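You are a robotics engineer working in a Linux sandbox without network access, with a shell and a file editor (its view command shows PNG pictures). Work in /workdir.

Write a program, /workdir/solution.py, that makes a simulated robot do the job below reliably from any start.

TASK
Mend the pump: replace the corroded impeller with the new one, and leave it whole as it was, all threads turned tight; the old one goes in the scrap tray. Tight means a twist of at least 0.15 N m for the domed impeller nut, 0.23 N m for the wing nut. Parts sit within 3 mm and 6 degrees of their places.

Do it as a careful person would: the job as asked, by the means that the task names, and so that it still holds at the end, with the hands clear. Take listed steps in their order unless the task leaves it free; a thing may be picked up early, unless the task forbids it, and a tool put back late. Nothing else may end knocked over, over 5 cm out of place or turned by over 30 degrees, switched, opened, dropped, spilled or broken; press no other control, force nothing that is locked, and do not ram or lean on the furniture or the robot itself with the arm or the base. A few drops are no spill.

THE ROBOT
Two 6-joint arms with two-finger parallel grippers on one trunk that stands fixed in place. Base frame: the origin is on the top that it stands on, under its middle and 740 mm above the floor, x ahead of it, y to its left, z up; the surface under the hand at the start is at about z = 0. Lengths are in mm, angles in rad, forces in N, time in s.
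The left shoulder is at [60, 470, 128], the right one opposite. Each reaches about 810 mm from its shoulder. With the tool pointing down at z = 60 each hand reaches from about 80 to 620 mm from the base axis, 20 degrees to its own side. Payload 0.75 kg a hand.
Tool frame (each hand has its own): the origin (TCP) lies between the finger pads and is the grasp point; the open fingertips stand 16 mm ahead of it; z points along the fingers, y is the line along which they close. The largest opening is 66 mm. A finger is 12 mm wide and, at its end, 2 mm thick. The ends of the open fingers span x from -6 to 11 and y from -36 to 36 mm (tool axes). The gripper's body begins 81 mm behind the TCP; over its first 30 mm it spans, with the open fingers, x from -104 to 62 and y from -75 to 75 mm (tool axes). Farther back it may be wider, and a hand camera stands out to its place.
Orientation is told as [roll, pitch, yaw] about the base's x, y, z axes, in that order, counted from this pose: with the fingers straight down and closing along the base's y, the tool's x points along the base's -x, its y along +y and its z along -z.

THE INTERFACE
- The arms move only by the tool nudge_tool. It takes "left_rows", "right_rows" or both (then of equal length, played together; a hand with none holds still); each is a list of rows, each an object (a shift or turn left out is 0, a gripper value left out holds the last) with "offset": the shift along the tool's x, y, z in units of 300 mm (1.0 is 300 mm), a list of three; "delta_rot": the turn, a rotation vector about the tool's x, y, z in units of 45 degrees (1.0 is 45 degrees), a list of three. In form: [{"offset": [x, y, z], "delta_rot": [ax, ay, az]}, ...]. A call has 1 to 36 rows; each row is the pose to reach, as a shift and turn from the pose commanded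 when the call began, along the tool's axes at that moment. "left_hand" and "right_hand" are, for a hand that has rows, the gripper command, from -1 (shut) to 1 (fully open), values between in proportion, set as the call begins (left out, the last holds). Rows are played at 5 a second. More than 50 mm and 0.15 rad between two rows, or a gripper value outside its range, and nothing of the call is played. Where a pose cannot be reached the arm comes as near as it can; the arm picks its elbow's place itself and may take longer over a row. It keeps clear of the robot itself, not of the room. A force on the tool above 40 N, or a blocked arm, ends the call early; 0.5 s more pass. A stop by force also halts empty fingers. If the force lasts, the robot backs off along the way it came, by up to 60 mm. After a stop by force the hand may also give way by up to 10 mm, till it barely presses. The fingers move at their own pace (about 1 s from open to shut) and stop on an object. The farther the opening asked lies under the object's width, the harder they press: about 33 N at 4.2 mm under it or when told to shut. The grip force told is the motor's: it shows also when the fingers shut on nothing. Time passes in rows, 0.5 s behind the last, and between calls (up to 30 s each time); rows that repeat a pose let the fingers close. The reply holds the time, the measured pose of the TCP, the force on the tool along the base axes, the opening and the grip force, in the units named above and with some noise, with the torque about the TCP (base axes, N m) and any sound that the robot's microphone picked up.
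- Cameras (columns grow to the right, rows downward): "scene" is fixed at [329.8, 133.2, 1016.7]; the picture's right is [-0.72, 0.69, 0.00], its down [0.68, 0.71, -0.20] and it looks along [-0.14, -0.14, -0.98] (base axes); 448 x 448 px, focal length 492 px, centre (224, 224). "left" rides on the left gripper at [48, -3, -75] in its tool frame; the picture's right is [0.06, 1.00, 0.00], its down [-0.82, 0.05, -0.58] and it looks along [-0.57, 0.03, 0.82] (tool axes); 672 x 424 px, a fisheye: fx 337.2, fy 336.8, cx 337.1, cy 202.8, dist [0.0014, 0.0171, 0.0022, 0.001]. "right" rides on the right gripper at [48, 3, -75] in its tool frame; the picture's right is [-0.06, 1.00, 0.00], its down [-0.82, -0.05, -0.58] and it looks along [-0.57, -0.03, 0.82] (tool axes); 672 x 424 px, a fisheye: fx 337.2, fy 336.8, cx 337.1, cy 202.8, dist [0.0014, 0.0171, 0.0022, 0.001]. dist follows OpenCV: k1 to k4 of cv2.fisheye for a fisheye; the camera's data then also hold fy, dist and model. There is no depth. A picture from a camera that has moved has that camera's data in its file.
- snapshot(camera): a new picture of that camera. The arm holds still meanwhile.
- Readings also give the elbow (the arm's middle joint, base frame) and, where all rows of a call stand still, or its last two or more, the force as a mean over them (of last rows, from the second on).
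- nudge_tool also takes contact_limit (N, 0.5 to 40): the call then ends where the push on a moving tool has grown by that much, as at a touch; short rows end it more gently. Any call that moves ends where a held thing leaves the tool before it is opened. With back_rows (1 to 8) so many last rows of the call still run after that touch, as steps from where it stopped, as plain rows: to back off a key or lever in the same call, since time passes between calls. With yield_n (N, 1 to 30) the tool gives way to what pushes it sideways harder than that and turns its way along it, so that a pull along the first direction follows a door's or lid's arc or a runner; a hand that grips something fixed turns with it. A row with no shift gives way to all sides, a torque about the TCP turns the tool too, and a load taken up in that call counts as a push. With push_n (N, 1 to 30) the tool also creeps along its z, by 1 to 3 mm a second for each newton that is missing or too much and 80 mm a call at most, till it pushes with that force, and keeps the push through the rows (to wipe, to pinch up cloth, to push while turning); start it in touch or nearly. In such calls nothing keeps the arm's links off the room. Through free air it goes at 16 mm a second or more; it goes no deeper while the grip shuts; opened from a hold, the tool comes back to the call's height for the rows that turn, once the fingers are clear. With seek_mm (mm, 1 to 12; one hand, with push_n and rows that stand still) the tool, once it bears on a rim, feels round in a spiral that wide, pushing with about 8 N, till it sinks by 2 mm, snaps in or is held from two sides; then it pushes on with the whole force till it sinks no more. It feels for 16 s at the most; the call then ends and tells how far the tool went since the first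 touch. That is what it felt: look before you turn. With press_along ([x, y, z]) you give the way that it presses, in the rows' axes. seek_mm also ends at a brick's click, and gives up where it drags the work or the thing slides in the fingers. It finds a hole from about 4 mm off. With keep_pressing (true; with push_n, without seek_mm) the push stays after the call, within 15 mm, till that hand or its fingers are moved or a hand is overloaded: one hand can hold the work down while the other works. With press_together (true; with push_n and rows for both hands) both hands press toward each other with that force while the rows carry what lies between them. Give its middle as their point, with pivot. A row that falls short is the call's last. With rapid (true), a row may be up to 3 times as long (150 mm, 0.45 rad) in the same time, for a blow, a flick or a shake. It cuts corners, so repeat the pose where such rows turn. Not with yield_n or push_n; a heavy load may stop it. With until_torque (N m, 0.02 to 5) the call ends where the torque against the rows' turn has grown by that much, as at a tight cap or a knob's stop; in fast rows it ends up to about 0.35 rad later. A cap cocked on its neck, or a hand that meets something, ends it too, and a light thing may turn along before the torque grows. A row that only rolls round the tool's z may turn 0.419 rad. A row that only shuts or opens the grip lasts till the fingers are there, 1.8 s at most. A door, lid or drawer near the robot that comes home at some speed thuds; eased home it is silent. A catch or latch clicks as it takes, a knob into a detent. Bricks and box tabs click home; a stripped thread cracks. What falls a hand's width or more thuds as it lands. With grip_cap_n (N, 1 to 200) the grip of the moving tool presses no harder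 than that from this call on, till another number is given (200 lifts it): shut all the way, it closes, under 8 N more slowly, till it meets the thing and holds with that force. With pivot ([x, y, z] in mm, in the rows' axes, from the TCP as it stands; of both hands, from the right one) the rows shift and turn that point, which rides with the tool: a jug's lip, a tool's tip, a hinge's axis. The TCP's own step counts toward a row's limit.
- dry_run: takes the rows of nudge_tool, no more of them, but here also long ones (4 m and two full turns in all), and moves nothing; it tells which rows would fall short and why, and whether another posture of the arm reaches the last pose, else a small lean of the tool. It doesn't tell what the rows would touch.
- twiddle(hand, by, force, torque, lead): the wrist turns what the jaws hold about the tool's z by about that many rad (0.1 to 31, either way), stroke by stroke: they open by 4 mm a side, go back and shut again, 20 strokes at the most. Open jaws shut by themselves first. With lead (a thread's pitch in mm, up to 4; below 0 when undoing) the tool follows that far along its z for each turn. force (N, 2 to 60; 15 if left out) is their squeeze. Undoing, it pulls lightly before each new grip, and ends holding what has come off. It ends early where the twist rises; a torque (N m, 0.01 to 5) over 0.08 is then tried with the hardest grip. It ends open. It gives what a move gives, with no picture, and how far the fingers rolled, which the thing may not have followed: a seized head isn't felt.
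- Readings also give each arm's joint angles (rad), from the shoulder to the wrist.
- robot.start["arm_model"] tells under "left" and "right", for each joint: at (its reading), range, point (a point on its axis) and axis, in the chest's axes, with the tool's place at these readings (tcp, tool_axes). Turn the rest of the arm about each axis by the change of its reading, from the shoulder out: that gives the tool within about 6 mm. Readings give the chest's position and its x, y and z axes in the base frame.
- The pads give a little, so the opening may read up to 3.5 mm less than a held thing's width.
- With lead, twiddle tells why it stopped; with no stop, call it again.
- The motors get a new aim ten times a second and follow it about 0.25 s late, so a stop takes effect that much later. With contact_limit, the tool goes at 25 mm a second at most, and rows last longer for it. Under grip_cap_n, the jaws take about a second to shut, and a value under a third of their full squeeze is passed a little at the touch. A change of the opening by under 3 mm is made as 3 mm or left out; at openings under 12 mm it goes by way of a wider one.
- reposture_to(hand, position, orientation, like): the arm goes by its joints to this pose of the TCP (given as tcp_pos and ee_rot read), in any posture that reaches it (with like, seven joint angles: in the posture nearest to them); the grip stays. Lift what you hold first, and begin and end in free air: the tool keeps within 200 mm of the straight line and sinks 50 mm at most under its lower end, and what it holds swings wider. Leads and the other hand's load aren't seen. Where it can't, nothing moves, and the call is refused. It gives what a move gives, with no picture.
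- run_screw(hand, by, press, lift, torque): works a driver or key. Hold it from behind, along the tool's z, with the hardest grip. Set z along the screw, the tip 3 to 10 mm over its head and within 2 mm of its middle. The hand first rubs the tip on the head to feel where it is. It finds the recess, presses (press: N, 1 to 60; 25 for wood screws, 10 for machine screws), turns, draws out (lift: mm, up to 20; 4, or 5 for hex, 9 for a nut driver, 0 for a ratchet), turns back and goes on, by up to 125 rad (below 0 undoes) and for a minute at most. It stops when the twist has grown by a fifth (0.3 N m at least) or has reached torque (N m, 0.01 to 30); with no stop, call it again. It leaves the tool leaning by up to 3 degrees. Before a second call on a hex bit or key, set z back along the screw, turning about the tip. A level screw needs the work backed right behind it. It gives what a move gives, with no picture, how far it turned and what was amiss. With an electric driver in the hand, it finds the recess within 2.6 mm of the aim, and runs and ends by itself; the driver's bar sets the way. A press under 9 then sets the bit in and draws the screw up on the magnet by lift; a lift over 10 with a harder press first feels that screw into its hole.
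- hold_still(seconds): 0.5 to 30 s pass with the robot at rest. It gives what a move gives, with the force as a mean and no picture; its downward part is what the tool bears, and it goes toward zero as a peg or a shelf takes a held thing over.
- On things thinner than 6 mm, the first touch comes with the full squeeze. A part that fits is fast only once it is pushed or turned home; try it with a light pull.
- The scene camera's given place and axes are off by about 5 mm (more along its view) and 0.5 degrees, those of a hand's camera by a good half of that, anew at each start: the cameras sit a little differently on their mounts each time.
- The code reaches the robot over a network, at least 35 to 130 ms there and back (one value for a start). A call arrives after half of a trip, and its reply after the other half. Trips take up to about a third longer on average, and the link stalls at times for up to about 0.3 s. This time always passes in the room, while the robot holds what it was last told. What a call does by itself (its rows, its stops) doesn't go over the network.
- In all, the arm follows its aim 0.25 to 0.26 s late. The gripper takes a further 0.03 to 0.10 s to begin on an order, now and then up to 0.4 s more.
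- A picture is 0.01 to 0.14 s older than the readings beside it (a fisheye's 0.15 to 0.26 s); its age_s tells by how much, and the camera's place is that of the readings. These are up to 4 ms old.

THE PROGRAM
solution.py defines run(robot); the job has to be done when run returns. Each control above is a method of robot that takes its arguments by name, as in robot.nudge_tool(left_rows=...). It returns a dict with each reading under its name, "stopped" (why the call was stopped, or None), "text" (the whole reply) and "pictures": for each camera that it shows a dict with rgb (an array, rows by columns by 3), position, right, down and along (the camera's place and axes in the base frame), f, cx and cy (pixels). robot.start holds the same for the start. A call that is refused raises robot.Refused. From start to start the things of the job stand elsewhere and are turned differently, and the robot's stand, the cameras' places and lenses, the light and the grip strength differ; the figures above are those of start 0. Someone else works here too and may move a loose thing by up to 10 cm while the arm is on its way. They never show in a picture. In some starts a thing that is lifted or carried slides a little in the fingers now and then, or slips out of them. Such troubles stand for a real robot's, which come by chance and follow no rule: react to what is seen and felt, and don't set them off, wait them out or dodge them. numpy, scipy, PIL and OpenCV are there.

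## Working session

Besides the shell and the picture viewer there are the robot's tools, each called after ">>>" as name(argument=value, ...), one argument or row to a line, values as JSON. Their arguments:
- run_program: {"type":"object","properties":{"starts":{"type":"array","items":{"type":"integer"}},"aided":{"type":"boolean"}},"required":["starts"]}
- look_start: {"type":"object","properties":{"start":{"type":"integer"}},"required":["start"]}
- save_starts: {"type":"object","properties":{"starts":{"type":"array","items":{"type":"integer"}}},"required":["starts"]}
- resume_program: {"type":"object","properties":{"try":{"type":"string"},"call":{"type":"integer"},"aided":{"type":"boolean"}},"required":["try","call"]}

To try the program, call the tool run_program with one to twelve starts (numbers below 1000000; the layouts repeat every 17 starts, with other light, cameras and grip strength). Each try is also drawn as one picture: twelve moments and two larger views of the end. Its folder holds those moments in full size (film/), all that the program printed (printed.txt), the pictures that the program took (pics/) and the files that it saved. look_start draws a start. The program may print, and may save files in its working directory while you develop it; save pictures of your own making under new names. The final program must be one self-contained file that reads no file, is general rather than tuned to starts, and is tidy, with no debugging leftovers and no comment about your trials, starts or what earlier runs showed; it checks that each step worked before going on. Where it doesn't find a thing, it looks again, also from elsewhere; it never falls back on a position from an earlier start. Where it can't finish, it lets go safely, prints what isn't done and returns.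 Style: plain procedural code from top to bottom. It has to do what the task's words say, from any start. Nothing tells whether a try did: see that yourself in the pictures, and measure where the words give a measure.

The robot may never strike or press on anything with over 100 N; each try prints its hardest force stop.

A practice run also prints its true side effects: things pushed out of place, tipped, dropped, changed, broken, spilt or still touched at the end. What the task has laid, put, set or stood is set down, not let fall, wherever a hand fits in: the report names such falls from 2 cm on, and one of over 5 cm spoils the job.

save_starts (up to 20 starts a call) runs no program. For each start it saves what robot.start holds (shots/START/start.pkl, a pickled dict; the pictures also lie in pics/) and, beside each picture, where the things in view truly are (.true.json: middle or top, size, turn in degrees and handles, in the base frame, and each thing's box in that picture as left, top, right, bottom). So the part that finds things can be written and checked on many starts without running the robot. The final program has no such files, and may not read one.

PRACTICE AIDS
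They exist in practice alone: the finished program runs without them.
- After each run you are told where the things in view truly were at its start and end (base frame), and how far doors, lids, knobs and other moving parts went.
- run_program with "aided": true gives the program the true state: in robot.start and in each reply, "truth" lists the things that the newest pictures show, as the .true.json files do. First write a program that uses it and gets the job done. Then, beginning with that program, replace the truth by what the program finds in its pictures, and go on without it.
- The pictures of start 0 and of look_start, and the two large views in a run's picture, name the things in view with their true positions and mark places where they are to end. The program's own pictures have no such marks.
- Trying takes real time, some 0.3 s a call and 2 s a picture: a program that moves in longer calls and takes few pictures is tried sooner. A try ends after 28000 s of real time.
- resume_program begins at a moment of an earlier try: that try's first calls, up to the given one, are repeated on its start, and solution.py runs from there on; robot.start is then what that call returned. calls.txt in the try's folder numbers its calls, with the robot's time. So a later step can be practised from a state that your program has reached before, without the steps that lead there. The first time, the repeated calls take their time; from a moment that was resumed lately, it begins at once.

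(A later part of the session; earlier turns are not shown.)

```bash
cd /workdir/dev; cp core.py core_034.py; cp main.py main_034.py; for r in 034_start3 034_start25 034_start21; do echo $r; awk '/step 7/,/step 8/' ../runs/$r/log.txt | grep "stroke\|TRUTH domed\|tighten\|run_down" | sed -E 's/  +/ /g' | tail -42 | cut -c1-170; done
```

```text
034_start3
 363 722.0 TRUTH domed impeller nut (160.0, 70.0, 140.0, 124.0, 0)
 363 724.4 - stroke domed nut 3.14 => 0.05 left 6.00pi l [165.4 66.5 151.2] yaw -150.8 lean 0.2 q6 -1.35 F [-0.3, -0.5, 0.6] T [0.17, 0.14, 0.05] w 18.8 g 32.4
 364 724.4 TRUTH domed impeller nut (160.0, 70.0, 140.0, 123.0, 0)
 366 729.7 TRUTH domed impeller nut (160.0, 70.0, 140.0, -56.0, 0)
 366 732.1 - stroke domed nut 3.14 => 0.03 left 5.00pi l [165.8 66.8 150.9] yaw -150.4 lean 0.1 q6 -1.34 F [0.6, -1.4, -0.5] T [0.12, 0.13, 0.03] w 18.8 g 32.9
 367 732.1 TRUTH domed impeller nut (160.0, 70.0, 140.0, -57.0, 0)
 369 737.0 TRUTH domed impeller nut (160.0, 70.0, 139.0, 124.0, 0)
 369 739.4 - stroke domed nut 3.14 => 0.06 left 4.00pi l [165.6 66.8 150.3] yaw -150.7 lean 0.1 q6 -1.35 F [-0.5, -1.3, -0.2] T [0.14, 0.16, 0.06] w 18.8 g 33.0
 370 739.4 TRUTH domed impeller nut (160.0, 70.0, 139.0, 123.0, 0)
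 372 744.2 TRUTH domed impeller nut (160.0, 70.0, 138.0, -56.0, 0)
 372 746.7 - stroke domed nut 3.14 => 0.05 left 3.00pi l [165.5 66.5 149.8] yaw -150.8 lean 0.1 q6 -1.35 F [0.5, -1.3, 0.6] T [0.08, 0.16, 0.05] w 18.8 g 32.6
 373 746.7 TRUTH domed impeller nut (160.0, 70.0, 138.0, -57.0, 0)
 375 751.5 TRUTH domed impeller nut (160.0, 70.0, 138.0, 124.0, 0)
 375 754.0 - stroke domed nut 3.14 => 0.06 left 2.00pi l [165.8 66.5 149.1] yaw -150.9 lean 0.2 q6 -1.35 F [0.4, -0.9, 0.3] T [0.06, 0.17, 0.06] w 18.8 g 32.8
 376 754.0 TRUTH domed impeller nut (160.0, 70.0, 138.0, 123.0, 0)
 378 758.9 TRUTH domed impeller nut (160.0, 70.0, 137.0, -56.0, 0)
 378 761.3 - stroke domed nut 3.14 => 0.04 left 1.00pi l [165.5 66.4 148.3] yaw -150.6 lean 0.1 q6 -1.35 F [0.6, -0.1, -0.8] T [0.08, 0.17, 0.04] w 18.8 g 33.0
 379 761.3 TRUTH domed impeller nut (160.0, 70.0, 137.0, -57.0, 0)
 383 768.3 TRUTH domed impeller nut (160.0, 70.0, 137.0, 152.0, 0)
 383 770.4 - stroke domed nut 2.64 => -0.01 left 0.16pi l [165.9 67. 147.7] yaw -121.6 lean 0.1 q6 -0.84 F [0.7, -0.7, -0.8] T [0.13, 0.03, -0.01] w 18.8 g 33.0
 384 770.4 TRUTH domed impeller nut (160.0, 70.0, 136.0, 129.0, 0)
 384 771.4 - stroke domed nut 0.40 0.40 => 0.12 left 0.03pi l [166. 66.9 147.6] yaw -144.7 lean 0.1 q6 -1.24 F [0.5, -1.3, 0.3] T [0.09, 0.12, 0.12] w 18.8 g 33.1
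 385 771.4 TRUTH domed impeller nut (160.0, 70.0, 136.0, 124.0, 0)
 385 772.2 - stroke domed nut 0.10 0.40 => 0.15 left -0.00pi l [166. 66.8 147.6] yaw -150.6 lean 0.1 q6 -1.35 F [0.7, -0.3, 0.4] T [0.13, 0.03, 0.15] w 18.8 g 33.0
 386 772.2 TRUTH domed impeller nut (160.0, 70.0, 136.0, 123.0, 0)
 390 779.1 TRUTH domed impeller nut (160.0, 70.0, 136.0, 113.0, 0)
 390 780.2 - stroke domed nut 0.40 0.40 => 0.24 left -0.13pi l [167.4 66.9 147.7] yaw 7.5 lean 0.1 q6 1.41 F [1.6, -2.1, 0.6] T [0.04, 0.01, 0.24] w 18.8 g 33.1
 390 780.2 > tighten_dome domed nut 3.67 0.04
 396 787.5 TRUTH domed impeller nut (160.0, 70.0, 136.0, 112.0, 0)
 396 788.9 - stroke domed nut 0.50 0.15 => 0.21 left -0.29pi l [164.1 64. 147.4] yaw -120.3 lean 0.2 q6 -0.81 F [-1.0, -0.5, 0.4] T [0.01, 0.07, 0.21] w 18.8 g 32.5
 399 794.0 - stroke domed nut 0.50 0.15 => 0.20 left -0.45pi l [163.7 63.6 147.2] yaw -121.7 lean 0.0 q6 -0.84 F [-1.0, -1.9, 0.1] T [0.03, 0.12, 0.2] w 18.8 g 33.0
 402 797.5 TRUTH domed impeller nut (160.0, 70.0, 136.0, 111.0, 0)
 402 798.9 - stroke domed nut 0.50 0.15 => 0.19 left -0.60pi l [163.7 63.5 147.1] yaw -122.0 lean 0.1 q6 -0.84 F [-0.6, -0.4, 0.1] T [-0.06, -0.02, 0.19] w 18.8 g 32.6
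 405 804.0 - stroke domed nut 0.50 0.15 => 0.20 left -0.76pi l [164. 63.8 147.1] yaw -121.4 lean 0.2 q6 -0.83 F [-1.1, -0.4, -0.2] T [-0.04, 0.04, 0.2] w 18.8 g 33.3
 408 807.5 TRUTH domed impeller nut (160.0, 70.0, 136.0, 110.0, 0)
 408 808.9 - stroke domed nut 0.50 0.15 => 0.20 left -0.92pi l [164.2 63.7 147.1] yaw -121.3 lean 0.5 q6 -0.82 F [-0.4, 0.1, 0.7] T [-0.04, 0.06, 0.2] w 18.8 g 32.9
 411 813.8 - stroke domed nut 0.50 0.15 => 0.19 left -1.08pi l [164. 63.9 147.3] yaw -121.7 lean 0.3 q6 -0.83 F [-1.3, -0.8, 0.7] T [-0.05, 0.02, 0.19] w 18.8 g 33.2
 414 818.6 - stroke domed nut 0.50 0.15 => 0.20 left -1.24pi l [164. 63.8 146.9] yaw -121.4 lean 0.6 q6 -0.82 F [-0.7, -1.1, 0.7] T [0.0, 0.08, 0.2] w 18.8 g 32.3
 417 822.2 TRUTH domed impeller nut (160.0, 70.0, 136.0, 109.0, 0)
 417 823.6 - stroke domed nut 0.50 0.15 => 0.16 left -1.40pi l [164.5 64.3 147.1] yaw -121.5 lean 0.6 q6 -0.83 F [-0.5, -1.0, -0.7] T [-0.03, 0.14, 0.16] w 18.8 g 33.0
 420 828.5 - stroke domed nut 0.50 0.15 => 0.20 left -1.56pi l [164.8 65.5 147.1] yaw -121.7 lean 0.8 q6 -0.83 F [-0.6, -0.7, 2.2] T [0.08, 0.09, 0.2] w 18.8 g 33.1
 426 836.5 - stroke domed nut 0.50 0.15 => 0.17 left -1.72pi l [164.3 64.5 147.3] yaw -121.6 lean 0.6 q6 -0.83 F [-1.5, -0.4, -0.5] T [-0.06, 0.01, 0.17] w 18.8 g 33.1
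034_start25
 364 693.1 TRUTH domed impeller nut (160.0, 70.0, 141.0, -177.0, 0)
 364 695.5 - stroke domed nut 3.14 => 0.10 left 7.00pi l [162.1 68.1 152.2] yaw -149.9 lean 0.3 q6 -1.32 F [0.7, -1.4, 0.5] T [0.11, 0.12, 0.1] w 18.9 g 33.1
 365 695.5 TRUTH domed impeller nut (160.0, 70.0, 141.0, -178.0, 0)
 367 700.3 TRUTH domed impeller nut (160.0, 70.0, 140.0, 3.0, 0)
 367 702.7 - stroke domed nut 3.14 => 0.08 left 6.00pi l [161.1 67.3 152.4] yaw -150.3 lean 0.5 q6 -1.32 F [0.4, -1.9, 0.2] T [0.11, 0.12, 0.08] w 18.9 g 32.8
 368 702.7 TRUTH domed impeller nut (160.0, 70.0, 140.0, 2.0, 0)
 372 709.8 TRUTH domed impeller nut (160.0, 70.0, 140.0, -177.0, 0)
 372 712.3 - stroke domed nut 3.14 => 0.05 left 5.00pi l [161.7 67.7 149.8] yaw -150.3 lean 0.3 q6 -1.32 F [0.3, 0.1, 0.2] T [0.14, 0.01, 0.05] w 18.9 g 33.1
 374 715.5 TRUTH domed impeller nut (160.0, 70.0, 140.0, -178.0, 0)
 375 717.1 TRUTH domed impeller nut (160.0, 70.0, 139.0, 3.0, 0)
 375 719.5 - stroke domed nut 3.14 => 0.01 left 4.00pi l [161.7 67.5 149.1] yaw -150.5 lean 0.3 q6 -1.32 F [-0.4, 1.4, 0.2] T [0.17, 0.02, 0.01] w 18.9 g 33.0
 377 722.6 TRUTH domed impeller nut (160.0, 70.0, 139.0, 2.0, 0)
 378 724.2 TRUTH domed impeller nut (160.0, 70.0, 138.0, -177.0, 0)
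 378 726.6 - stroke domed nut 3.14 => 0.05 left 3.00pi l [161.8 67.7 149. ] yaw -150.8 lean 0.4 q6 -1.33 F [0.7, -0.8, 0.9] T [0.15, 0.11, 0.05] w 18.9 g 32.9
 379 726.6 TRUTH domed impeller nut (160.0, 70.0, 138.0, -178.0, 0)
 381 731.4 TRUTH domed impeller nut (160.0, 70.0, 138.0, 2.0, 0)
 381 733.9 - stroke domed nut 3.14 => 0.06 left 2.00pi l [161.9 67.5 148.6] yaw -151.0 lean 0.4 q6 -1.33 F [-0.1, 1.0, 0.5] T [0.17, 0.05, 0.06] w 18.7 g 32.8
 384 738.9 TRUTH domed impeller nut (160.0, 70.0, 137.0, -178.0, 0)
 384 741.4 - stroke domed nut 3.14 => 0.05 left 1.00pi l [161.9 67.8 147.9] yaw -150.4 lean 0.5 q6 -1.33 F [-0.8, -1.2, -0.8] T [0.11, -0.02, 0.05] w 18.7 g 33.1
 387 746.2 TRUTH domed impeller nut (160.0, 70.0, 137.0, 31.0, 0)
 387 748.3 - stroke domed nut 2.64 => 0.05 left 0.16pi l [161.6 67.6 147.4] yaw -122.1 lean 0.6 q6 -0.83 F [-1.2, -0.1, 0.6] T [0.1, -0.04, 0.05] w 18.9 g 33.2
 388 748.3 TRUTH domed impeller nut (160.0, 70.0, 136.0, 8.0, 0)
 388 749.3 - stroke domed nut 0.40 0.40 => 0.08 left 0.03pi l [161.6 67.7 147.2] yaw -145.3 lean 0.6 q6 -1.24 F [-0.1, -0.1, 0.0] T [0.1, -0.1, 0.08] w 18.9 g 33.0
 389 749.3 TRUTH domed impeller nut (160.0, 70.0, 136.0, 2.0, 0)
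 389 750.1 - stroke domed nut 0.10 0.40 => 0.15 left -0.00pi l [161.6 67.7 147.2] yaw -150.9 lean 0.6 q6 -1.33 F [0.1, -0.4, -0.1] T [0.04, -0.04, 0.15] w 18.9 g 33.0
 392 754.9 TRUTH domed impeller nut (160.0, 70.0, 136.0, -11.0, 0)
 392 756.0 - stroke domed nut 0.40 0.40 => 0.24 left -0.13pi l [161.6 67.7 147. ] yaw 6.8 lean 0.6 q6 1.42 F [-1.2, 0.5, -0.1] T [0.06, 0.0, 0.24] w 18.9 g 32.6
 392 756.0 > tighten_dome domed nut 3.67 0.05
 396 760.9 TRUTH domed impeller nut (160.0, 70.0, 136.0, -12.0, 0)
 396 762.3 - stroke domed nut 0.50 0.15 => 0.18 left -0.29pi l [159.8 64.8 147.1] yaw -121.5 lean 1.1 q6 -0.82 F [-0.8, -0.1, 0.2] T [-0.05, 0.0, 0.18] w 18.9 g 33.2
 399 767.2 - stroke domed nut 0.50 0.15 => 0.18 left -0.45pi l [159.6 64.8 146.9] yaw -121.6 lean 1.2 q6 -0.82 F [-1.2, -1.8, 0.1] T [0.01, -0.05, 0.18] w 18.9 g 33.3
 402 770.6 TRUTH domed impeller nut (160.0, 70.0, 136.0, -13.0, 0)
 402 772.0 - stroke domed nut 0.50 0.15 => 0.20 left -0.60pi l [159.2 64. 146.9] yaw -121.8 lean 1.4 q6 -0.83 F [-1.1, -1.3, 1.2] T [0.04, 0.02, 0.2] w 18.9 g 32.9
 408 779.8 - stroke domed nut 0.50 0.15 => 0.19 left -0.76pi l [160. 64.8 146.8] yaw -120.6 lean 0.3 q6 -0.80 F [-0.2, -1.7, 0.3] T [0.01, -0.03, 0.19] w 18.9 g 33.3
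 411 784.7 - stroke domed nut 0.50 0.15 => 0.21 left -0.92pi l [159.6 64.4 147.1] yaw -122.1 lean 0.4 q6 -0.82 F [-0.6, 0.1, -1.0] T [0.01, 0.03, 0.21] w 18.9 g 32.8
 414 788.1 TRUTH domed impeller nut (160.0, 70.0, 136.0, -14.0, 0)
 414 789.5 - stroke domed nut 0.50 0.15 => 0.16 left -1.08pi l [159.7 64.3 146.8] yaw -121.7 lean 0.4 q6 -0.82 F [-0.1, -1.0, 0.6] T [-0.01, 0.0, 0.16] w 18.9 g 33.3
 417 794.4 - stroke domed nut 0.50 0.15 => 0.21 left -1.24pi l [159. 63.8 146.9] yaw -121.9 lean 0.4 q6 -0.82 F [-0.2, 0.6, -0.5] T [-0.03, 0.01, 0.21] w 18.9 g 33.0
 425 804.1 - stroke domed nut 0.50 0.15 => 0.19 left -1.40pi l [159.7 64.5 147. ] yaw -121.5 lean 0.1 q6 -0.81 F [-0.4, 0.8, -0.2] T [0.03, 0.13, 0.19] w 18.9 g 32.7
 430 809.5 TRUTH domed impeller nut (160.0, 70.0, 136.0, -15.0, 0)
 430 810.8 - stroke domed nut 0.50 0.15 => 0.21 left -1.56pi l [159.6 65. 146. ] yaw -120.3 lean 0.3 q6 -0.79 F [-0.3, -0.4, -0.8] T [0.03, 0.08, 0.21] w 18.9 g 33.0
 433 815.6 - stroke domed nut 0.50 0.15 => 0.20 left -1.72pi l [158.8 63.6 146.3] yaw -121.9 lean 0.5 q6 -0.82 F [-1.3, -1.3, -0.1] T [0.02, 0.05, 0.2] w 18.9 g 32.9
034_start21
 357 652.5 TRUTH domed impeller nut (160.0, 70.0, 141.0, 66.0, 0)
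 357 654.9 - stroke domed nut 3.14 => 0.09 left 8.00pi l [162.1 71.2 151.4] yaw -149.7 lean 0.6 q6 -1.30 F [-0.9, -0.7, 0.1] T [-0.06, -0.1, 0.09] w 18.7 g 33.0
 360 659.6 TRUTH domed impeller nut (160.0, 70.0, 141.0, -114.0, 0)
 360 661.9 - stroke domed nut 3.14 => 0.06 left 7.00pi l [162.5 71.5 151.6] yaw -150.6 lean 0.7 q6 -1.32 F [-0.9, 1.5, 1.1] T [-0.08, -0.18, 0.06] w 18.7 g 32.7
 361 661.9 TRUTH domed impeller nut (160.0, 70.0, 141.0, -115.0, 0)
 364 667.5 TRUTH domed impeller nut (160.0, 70.0, 140.0, 66.0, 0)
 364 669.9 - stroke domed nut 3.14 => 0.05 left 6.00pi l [161.9 70.9 150.5] yaw -150.0 lean 1.0 q6 -1.30 F [-1.4, 2.5, 0.7] T [-0.2, -0.19, 0.05] w 18.7 g 33.1
 367 674.6 TRUTH domed impeller nut (160.0, 70.0, 140.0, -114.0, 0)
 367 676.9 - stroke domed nut 3.14 => 0.05 left 5.00pi l [162.9 71.5 150.4] yaw -150.5 lean 1.3 q6 -1.31 F [-1.5, 4.5, 0.0] T [-0.17, -0.18, 0.05] w 18.9 g 33.3
 368 676.9 TRUTH domed impeller nut (160.0, 70.0, 140.0, -115.0, 0)
 374 685.4 TRUTH domed impeller nut (160.0, 70.0, 139.0, 66.0, 0)
 374 687.7 - stroke domed nut 3.14 => 0.07 left 4.00pi l [162.1 71.4 148.9] yaw -148.8 lean 0.2 q6 -1.29 F [0.4, -0.3, 0.2] T [-0.09, -0.01, 0.07] w 18.7 g 33.2
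 377 692.4 TRUTH domed impeller nut (160.0, 70.0, 138.0, -114.0, 0)
 377 694.8 - stroke domed nut 3.14 => 0.03 left 3.00pi l [162.3 71.5 148.4] yaw -150.5 lean 0.2 q6 -1.32 F [-0.9, 1.4, -0.9] T [0.14, -0.05, 0.03] w 18.7 g 31.8
 380 699.5 TRUTH domed impeller nut (160.0, 70.0, 138.0, 66.0, 0)
 380 701.9 - stroke domed nut 3.14 => 0.01 left 2.00pi l [161.8 71.2 148.1] yaw -151.1 lean 0.1 q6 -1.32 F [-1.1, 2.3, 0.4] T [0.05, 0.08, 0.01] w 18.7 g 33.1
 383 706.6 TRUTH domed impeller nut (160.0, 70.0, 137.0, -114.0, 0)
 383 708.9 - stroke domed nut 3.14 => 0.03 left 1.00pi l [162.3 71.5 147.8] yaw -150.2 lean 0.2 q6 -1.31 F [-0.1, 1.9, 0.5] T [-0.04, 0.07, 0.03] w 18.7 g 33.4
 390 717.4 TRUTH domed impeller nut (160.0, 70.0, 137.0, 95.0, 0)
 390 719.3 - stroke domed nut 2.64 => 0.02 left 0.16pi l [162.9 71.9 147.9] yaw -121.3 lean 0.3 q6 -0.81 F [-0.1, 1.6, 1.0] T [0.23, 0.05, 0.02] w 18.9 g 32.7
 391 719.3 TRUTH domed impeller nut (160.0, 70.0, 136.0, 72.0, 0)
 391 720.3 - stroke domed nut 0.40 0.40 => 0.08 left 0.03pi l [163.1 71.7 147.8] yaw -144.3 lean 0.3 q6 -1.21 F [1.3, -0.4, -0.4] T [0.15, 0.02, 0.08] w 18.9 g 32.7
 392 720.3 TRUTH domed impeller nut (160.0, 70.0, 136.0, 66.0, 0)
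 392 721.0 - stroke domed nut 0.10 0.40 => 0.12 left -0.00pi l [163.2 71.6 147.8] yaw -150.0 lean 0.2 q6 -1.31 F [0.8, 0.8, 1.0] T [0.13, -0.1, 0.12] w 18.9 g 33.6
 395 725.7 TRUTH domed impeller nut (160.0, 70.0, 136.0, 53.0, 0)
 395 726.6 - stroke domed nut 0.40 0.40 => 0.23 left -0.13pi l [161.6 71.3 148.1] yaw 7.0 lean 0.2 q6 1.43 F [-1.1, 2.3, -0.7] T [-0.01, 0.0, 0.23] w 19.1 g 32.7
 395 726.6 > tighten_dome domed nut 3.67 0.05
 400 732.4 TRUTH domed impeller nut (160.0, 70.0, 136.0, 52.0, 0)
 400 733.8 - stroke domed nut 0.50 0.15 => 0.24 left -0.29pi l [160.2 68.2 146.4] yaw -121.4 lean 0.7 q6 -0.81 F [-0.9, 1.7, 0.7] T [0.05, 0.04, 0.24] w 18.7 g 33.5
 403 738.6 - stroke domed nut 0.50 0.15 => 0.20 left -0.45pi l [159.9 68. 146.8] yaw -121.5 lean 0.4 q6 -0.81 F [-0.7, -0.7, -1.2] T [-0.04, 0.02, 0.2] w 18.9 g 32.8
 406 741.9 TRUTH domed impeller nut (160.0, 70.0, 136.0, 51.0, 0)
 406 743.2 - stroke domed nut 0.50 0.15 => 0.22 left -0.60pi l [159.3 67. 146.8] yaw -121.9 lean 0.6 q6 -0.81 F [-0.4, -0.4, 2.8] T [0.08, 0.1, 0.22] w 18.9 g 33.1
 414 752.6 - stroke domed nut 0.50 0.15 => 0.25 left -0.76pi l [160.1 67.8 147.2] yaw -120.3 lean 0.5 q6 -0.79 F [-0.1, -0.6, 0.2] T [-0.03, -0.05, 0.25] w 18.9 g 32.8
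 422 760.6 TRUTH domed impeller nut (160.0, 70.0, 136.0, 50.0, 0)
 422 762.0 - stroke domed nut 0.50 0.15 => 0.21 left -0.92pi l [160.3 68.1 147.3] yaw -121.3 lean 0.5 q6 -0.81 F [-0.3, -1.7, 0.2] T [-0.05, -0.1, 0.21] w 18.9 g 33.7
 425 766.7 - stroke domed nut 0.50 0.15 => 0.19 left -1.08pi l [160.4 68.3 147.1] yaw -121.8 lean 0.3 q6 -0.81 F [0.3, 1.7, 0.0] T [-0.03, -0.08, 0.19] w 18.9 g 33.6
 428 771.3 - stroke domed nut 0.50 0.15 => 0.17 left -1.24pi l [160.6 68.4 147.3] yaw -121.8 lean 0.4 q6 -0.81 F [-0.5, -0.4, -0.1] T [-0.06, -0.01, 0.17] w 18.9 g 33.4
 431 774.6 TRUTH domed impeller nut (160.0, 70.0, 136.0, 49.0, 0)
 431 776.0 - stroke domed nut 0.50 0.15 => 0.20 left -1.40pi l [160.3 68.4 147.2] yaw -122.0 lean 0.5 q6 -0.82 F [0.3, -0.6, -0.1] T [-0.03, -0.03, 0.2] w 18.9 g 33.3
 437 783.4 - stroke domed nut 0.50 0.15 => 0.21 left -1.56pi l [160.5 68.2 147.3] yaw -121.3 lean 0.2 q6 -0.80 F [-0.1, 0.2, -0.3] T [-0.04, 0.05, 0.21] w 18.9 g 33.5
 440 786.7 TRUTH domed impeller nut (160.0, 70.0, 136.0, 48.0, 0)
 440 788.1 - stroke domed nut 0.50 0.15 => 0.18 left -1.72pi l [159.8 67.6 147.3] yaw -122.4 lean 0.4 q6 -0.82 F [-0.2, -0.8, 0.5] T [-0.05, 0.02, 0.18] w 18.9 g 33.0
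```

```bash
cd /workdir/dev; ls; wc -l core.py main.py
```

```text
ba.py
ba1.py
ba2.py
ba3.py
ba4.py
ba5.py
base.py
build.sh
core.py
core_025.py
core_026.py
core_029.py
core_032.py
core_034.py
core_ctx3.py
dbg.py
dbg_ctx3.py
e1.py
e2.py
e3.py
e4.py
fing.py
fing2.py
fit1.py
fit2.py
fit3.py
lg.sh
main.py
main_025.py
main_026.py
main_029.py
main_032.py
main_034.py
mont.py
o2.py
off.py
prog.py
s1.py
s10.py
s11.py
s12.py
s13.py
s14.py
s15.py
s16.py
s2.py
s3.py
s4.py
s5.py
s6.py
s7.py
s8.py
s9.py
startpics.pkl
vf.py
vg.py
vis.py
x1.py
x10.py
x11.py
x12.py
x13.py
x14.py
x15.py
x2.py
x20.py
x21.py
x3.py
x4.py
x5.py
x6.py
x7.py
x8.py
x9.py
xdrop.py
xlib.py
  659 core.py
 1100 main.py
 1759 total
```

```bash
cd /workdir/dev; sed -n 1,340p core.py
```

```text
"""Mend the pump: swap the corroded impeller for the new one and close the pump again."""
from types import SimpleNamespace

import cv2
import numpy as np
from numpy.linalg import inv, norm
from scipy.spatial import ConvexHull, cKDTree
from scipy.spatial.transform import Rotation

PI = np.pi
HANDS = ('left', 'right')
DOWN = np.diag([-1.0, 1.0, -1.0])
O = (0, 0)
JOINTS = [0, 1, 3, 4, 5, 6]
FRICTION = np.array([4.2, 8.0, 8.0, 3.0, 2.5, 4.0]) * 1e-3
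S = SimpleNamespace()


class Failed(Exception):
    """A step that could not be done."""


class Mishap(Exception):
    """Something went wrong that another try may mend."""


# ---------------------------------------------------------------- poses

def rot(v):
    return cv2.Rodrigues(np.array(v, float))[0]


def rotvec(R):
    return Rotation.from_matrix(R).as_rotvec()


def frame(p=(0, 0, 0), R=np.eye(3)):
    T = np.eye(4)
    T[:3, :3], T[:3, 3] = R, p
    return T


def upright(p, yaw=0.0):
    return frame(p, rot([0, 0, yaw]))


def downward(p, yaw=0.0):
    return frame(p, rot([0, 0, yaw]) @ DOWN)


def apply(T, P):
    return np.asarray(P, float) @ T[:3, :3].T + T[:3, 3]


def squared(M):
    u, _, v = np.linalg.svd(M)
    return u @ v


def twist(x, c=np.zeros(3)):
    """Shift x[:3] and turn x[3:] about the point c."""
    R = rot(x[3:])
    return frame(c - R @ c + x[:3], R)


def untwist(T, c=np.zeros(3)):
    return np.r_[apply(T, c) - c, rotvec(T[:3, :3])]


def gap(T, goal):
    """The shift and turn from T to the goal, in the base's axes."""
    return np.r_[goal[:3, 3] - T[:3, 3], rotvec(goal[:3, :3] @ T[:3, :3].T)]


def wrap(a, period=2 * PI):
    return (a + period / 2) % period - period / 2


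def heading(T):
    """Yaw of a frame, upright or downward, taken from its y axis."""
    return np.arctan2(-T[0, 1], T[1, 1])


def lean(T):
    return np.arccos(np.clip(T[2, 2], -1, 1))


def raised(T, dz):
    return frame([0, 0, dz]) @ T


def backed(T, d):
    return T @ frame([0, 0, -d])


def at_height(T, z):
    return raised(T, z - T[2, 3])


def swung(T, yaw):
    """The pose turned about the vertical through its origin."""
    return frame(T[:3, 3], rot([0, 0, yaw]) @ T[:3, :3])


# ---------------------------------------------------------------- shapes
# An outline is an array of points with their tangents; a solid is a set of bounding planes.

def arc(c, r, z, n, a0=0.0, a1=2 * PI):
    a = a0 + (a1 - a0) * (np.arange(n) + 0.5) / n
    return np.c_[c[0] + r * np.cos(a), c[1] + r * np.sin(a), np.full(n, z), -np.sin(a), np.cos(a), np.zeros(n)]


def line(a, b, n):
    a, b = np.array(a, float), np.array(b, float)
    return np.c_[a + np.outer((np.arange(n) + 0.5) / n, b - a), np.tile((b - a) / norm(b - a), (n, 1))]


def chain(points, n):
    return np.vstack([line(a, b, n) for a, b in zip(points, points[1:])])


def loop(xy, z, n):
    return np.vstack([line([*xy[i - 1], z], [*xy[i], z], n) for i in range(len(xy))])


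def corners(x0, x1, y0, y1):
    return np.array([[x0, y0], [x1, y0], [x1, y1], [x0, y1]], float)


def lozenge(z, big=43.2, small=11.2):
    b = np.arccos((big - small) / STUD)
    c, s = np.cos(b), np.sin(b)
    half = np.vstack([arc((STUD, 0), small, z, 10, -b, b), line([STUD + small * c, small * s, z], [big * c, big * s, z], 20),
                      arc((0, 0), big, z, 22, b, PI - b), line([-big * c, big * s, z], [-STUD - small * c, small * s, z], 20)])
    return np.vstack([half, half * [-1, -1, 1, -1, -1, 1]])


def solid(P, grow=-0.5):
    planes = np.unique(np.round(ConvexHull(np.array(P, float)).equations, 4), axis=0)
    planes[:, 3] -= grow
    return planes


def prism(xy, z0, z1, grow=-0.5):
    return solid([[p[0], p[1], z] for p in xy for z in (z0, z1)], grow)


def drum(c, r, z0, z1, grow=-0.5):
    return prism(arc(c, r, 0, 20), z0, z1, grow)


def moved_edges(T, M):
    return np.c_[apply(T, M[:, :3]), M[:, 3:] @ T[:3, :3].T]


def repeated(M, n):
    """An outline n times round the z axis."""
    return np.vstack([moved_edges(upright([0, 0, 0], 2 * PI * k / n), M) for k in range(n)])


def moved_solids(T, solids):
    back = inv(T)
    return [planes @ back for planes in solids]


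def hidden(P, eye, solids):
    """Which of the points P a solid hides from the eye."""
    out = np.zeros(len(P), bool)
    for planes in solids:
        a, b = P @ planes[:, :3].T + planes[:, 3], eye @ planes[:, :3].T + planes[:, 3]
        t = a / np.where(a == b, 1e-9, a - b)
        enter = np.where((a > 0) & (b <= 0), t, 0).max(1)
        leave = np.where((a <= 0) & (b > 0), t, 1).min(1)
        out |= (enter < leave) & ~((a > 0) & (b > 0)).any(1)
    return out


def shape(edges, solids=(), posts=(), middle=(0, 0, 0)):
    """A thing's edges, what of it blocks the view, and its round posts (x, y, radius, foot, top)."""
    return SimpleNamespace(edges=np.vstack(edges), solids=list(solids), posts=list(posts), middle=np.array(middle, float))


def joined(*placed):
    """Several shapes, each with its pose, as one."""
    return shape([moved_edges(T, s.edges) for s, T in placed],
                 [p for s, T in placed for p in moved_solids(T, s.solids)],
                 [(*apply(T, [x, y, 0])[:2], r, z0 + T[2, 3], z1 + T[2, 3]) for s, T in placed for x, y, r, z0, z1 in s.posts],
                 apply(placed[0][1], placed[0][0].middle))


def finger_edges(width):
    out = []
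    for s in (-1, 1):
        y = s * width / 2
        out += [line([8.3, y, 16.3], [-1.25, y, 16.3], 14)[1:-1], line([-1.25, y, 16.3], [-19.67, y + s * 5.12, -35], 30),
                line([8.5, y + s * 2.03, 16.3], [15.77, y + s * 17.99, -20], 24)]
    return shape(out)


def finger_solids(width, grow=1.0):
    front = [(8.5, 0, 16.3), (-1.3, 0, 16.3), (8.5, 2, 16.3), (-1.3, 2, 16.3), (-24, 6, -47), (-24, 29, -47), (21, 29, -47), (21, 6, -47)]
    root = [(x, d, z) for x, z in ((-24, -47), (21, -47), (30, -55), (30, -81), (-24, -81)) for d in (6, 33)]
    return [solid([(x, s * (width / 2 + d), z) for x, d, z in part], grow) for s in (-1, 1) for part in (front, root)]


# ---------------------------------------------------------------- pictures

def project(pic, P):
    """Pixels of points given in the camera's axes."""
    P = np.atleast_2d(P)
    if pic.dist is None:
        return P[:, :2] / np.maximum(P[:, 2:], 1e-3) * pic.f + pic.centre
    r = np.hypot(P[:, 0], P[:, 1]) + 1e-9
    a = np.arctan2(r, P[:, 2])
    return P[:, :2] * (a * np.polyval(pic.dist, a * a) / r)[:, None] * pic.f + pic.centre


def sight(pic, uv):
    """Unit rays of pixels, in the camera's axes."""
    m = (np.atleast_2d(uv) - pic.centre) / pic.f
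    if pic.dist is None:
        return np.c_[m, np.ones(len(m))] / np.sqrt(1 + (m * m).sum(1))[:, None]
    a = r = norm(m, axis=1) + 1e-9
    for _ in range(8):
        a = r / np.polyval(pic.dist, a * a)
    return np.c_[m * (np.sin(a) / r)[:, None], np.cos(a)]


def on_level(pic, uv, z):
    """Where the rays of pixels meet the height z."""
    d = sight(pic, uv) @ pic.pose[:3, :3].T
    return pic.pose[:3, 3] + d * ((z - pic.pose[2, 3]) / np.minimum(d[:, 2], -1e-3))[:, None]


def in_picture(pic, uv, margin=3):
    return ((uv > margin) & (uv < np.array(pic.rgb.shape[1::-1]) - 1 - margin)).all(1)


def picture(raw, hand=None):
    pic = SimpleNamespace(rgb=np.asarray(raw['rgb']), hand=hand, centre=np.array([raw['cx'], raw['cy']]),
                          blocks=[], grain=None, tints=None)
    pic.f = np.array([raw['f'], raw.get('fy', raw['f'])])
    pic.dist = np.r_[np.array(raw['dist'])[::-1], 1.0] if 'dist' in raw else None
    pic.pose = pic.told = frame(raw['position'], squared(np.array([raw['right'], raw['down'], raw['along']]).T))
    pic.tones = cv2.GaussianBlur(16 * np.sqrt(pic.rgb.astype(np.float32) + 4), (0, 0), 0.7)
    if hand:
        pic.q, pic.width = S.arms[hand].q, S.now[hand + '_width']
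        place_camera(pic)
    return pic


def place_camera(pic):
    """Give a hand's picture its camera pose by the present calibration."""
    pic.pose = camera_pose(pic, S.x)
    pic.mount = mount(pic.hand, S.x)
    pic.tool = pic.pose @ inv(pic.mount)
    pic.blocks = moved_solids(inv(pic.mount), finger_solids(pic.width))


def snapshot(camera):
    raw = S.robot.snapshot(camera=camera)['pictures'][camera]
    return picture(raw, camera if camera in HANDS else None)


def outline(eye, thing):
    """A thing's edges, with the flanks of its round posts as the eye sees them."""
    parts = [thing.edges]
    for x, y, r, z0, z1 in thing.posts:
        d = eye[:2] - [x, y]
        if norm(d) > 1.3 * r:
            for a in np.arctan2(d[1], d[0]) + np.array([-1, 1]) * np.arccos(r / norm(d)):
                p = [x + r * np.cos(a), y + r * np.sin(a)]
                parts.append(line([*p, z0], [*p, z1], 8))
    return np.vstack(parts)


def in_view(pic, T, thing):
    """The outline of a thing at T (in the camera's axes) that this picture can show."""
    eye = inv(T)[:3, 3]
    M = outline(eye, thing)
    uv, _, stretch = drawn(pic, T, M)
    M = M[in_picture(pic, uv) & (stretch * norm(M[:, :3] - eye, axis=1) > 0.25 * pic.f[0])]
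    return M[~hidden(M[:, :3], eye, thing.solids + moved_solids(inv(T), pic.blocks))]


def drawn(pic, T, M):
    """Pixels, normals and pixels per millimetre of an outline."""
    P = apply(T, M[:, :3])
    uv = project(pic, P)
    t = (project(pic, P + 0.1 * M[:, 3:] @ T[:3, :3].T) - uv) * 10
    stretch = norm(t, axis=1) + 1e-9
    return uv, np.c_[-t[:, 1], t[:, 0]] / stretch[:, None], stretch


def nearest_edges(pic, uv, n, sigma):
    """Distance along each normal to the likeliest edge, and a weight for it."""
    reach = int(2.5 * sigma + 2)
    s = np.arange(-reach, reach + 0.1, 0.5)
    cut = 0
    for side in (-1.5, 0, 1.5):
        q = (uv[:, None] + s[None, :, None] * n[:, None] + side * (n[:, ::-1] * [1, -1])[:, None]).astype(np.float32)
        cut = cut + cv2.remap(pic.tones, q[..., 0], q[..., 1], cv2.INTER_LINEAR, borderMode=cv2.BORDER_REPLICATE) / 3
    s, m = s[2:-2], norm(cut[:, 4:] - cut[:, :-4], axis=2) / 2
    mid = m[:, 1:-1]
    merit = np.where((mid >= m[:, :-2]) & (mid > m[:, 2:]) & (mid > 2.5), np.sqrt(mid) * np.exp(-0.5 * (s[1:-1] / sigma) ** 2), 0)
    i, j = np.arange(len(uv)), merit.argmax(1) + 1
    a, b, c = m[i, j - 1], m[i, j], m[i, j + 1]
    weight = np.where(merit.max(1) > 0, np.minimum(b / 12, 1), 0)
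    return np.where(weight > 0, s[j] + 0.25 * (a - c) / np.minimum(a - 2 * b + c, -1e-6), 0), weight


def refine(pic, T, thing, spread, sigmas=(3, 2, 1.5, 1, 1, 1), about=None):
    """Fit the pose T (in the camera's axes) of a thing to the picture's edges; spread is its doubt about the pose `about`."""
    c = thing.middle
    prior = inv(np.diag(np.square(spread)) if np.ndim(spread) == 1 else spread)
    back = inv(T if about is None else about)
    steps = np.diag([1e-2] * 3 + [1e-4] * 3)
    for sigma in sigmas:
        M = in_view(pic, T, thing)
        if len(M) < 12:
            return SimpleNamespace(T=T, score=0.0, count=0, merit=0.0)
        uv, n, _ = drawn(pic, T, M)
        off, weight = nearest_edges(pic, uv, n, sigma)
        J = np.array([((project(pic, apply(T @ twist(e, c), M[:, :3])) - uv) * n).sum(1) / e.sum() for e in steps]).T
        x0, x = untwist(back @ T, c), np.zeros(6)
        for _ in range(5):
            w = 0.5 * weight / (1 + ((off - J @ x) / (0.5 * sigma)) ** 2) / sigma ** 2
            info = J.T @ (J * w[:, None])
            x = np.linalg.solve(info + prior, J.T @ (w * off) - prior @ x0)
        T = T @ twist(x, c)
    score = np.mean(np.sqrt(weight) * np.exp(-0.5 * ((off - J @ x) / 0.7) ** 2))
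    return SimpleNamespace(T=T, score=score, count=len(M), merit=(score - 0.25) * len(M), info=info, edges=M)


def best_shifts(pic, T, thing, reach, keep=1):
    """Slide a thing's outline over the picture: the best matches, each as (merit, pose)."""
    if pic.grain is None:
        gx, gy = (cv2.Sobel(pic.tones, cv2.CV_32F, *d) / 8 for d in ((1, 0), (0, 1)))
        a, b, c = (gx * gx).sum(2), (gx * gy).sum(2), (gy * gy).sum(2)
        pic.grain = cv2.GaussianBlur(np.dstack([a - c, 2 * b]) / (a + c + 30)[..., None], (0, 0), 1.2)
```

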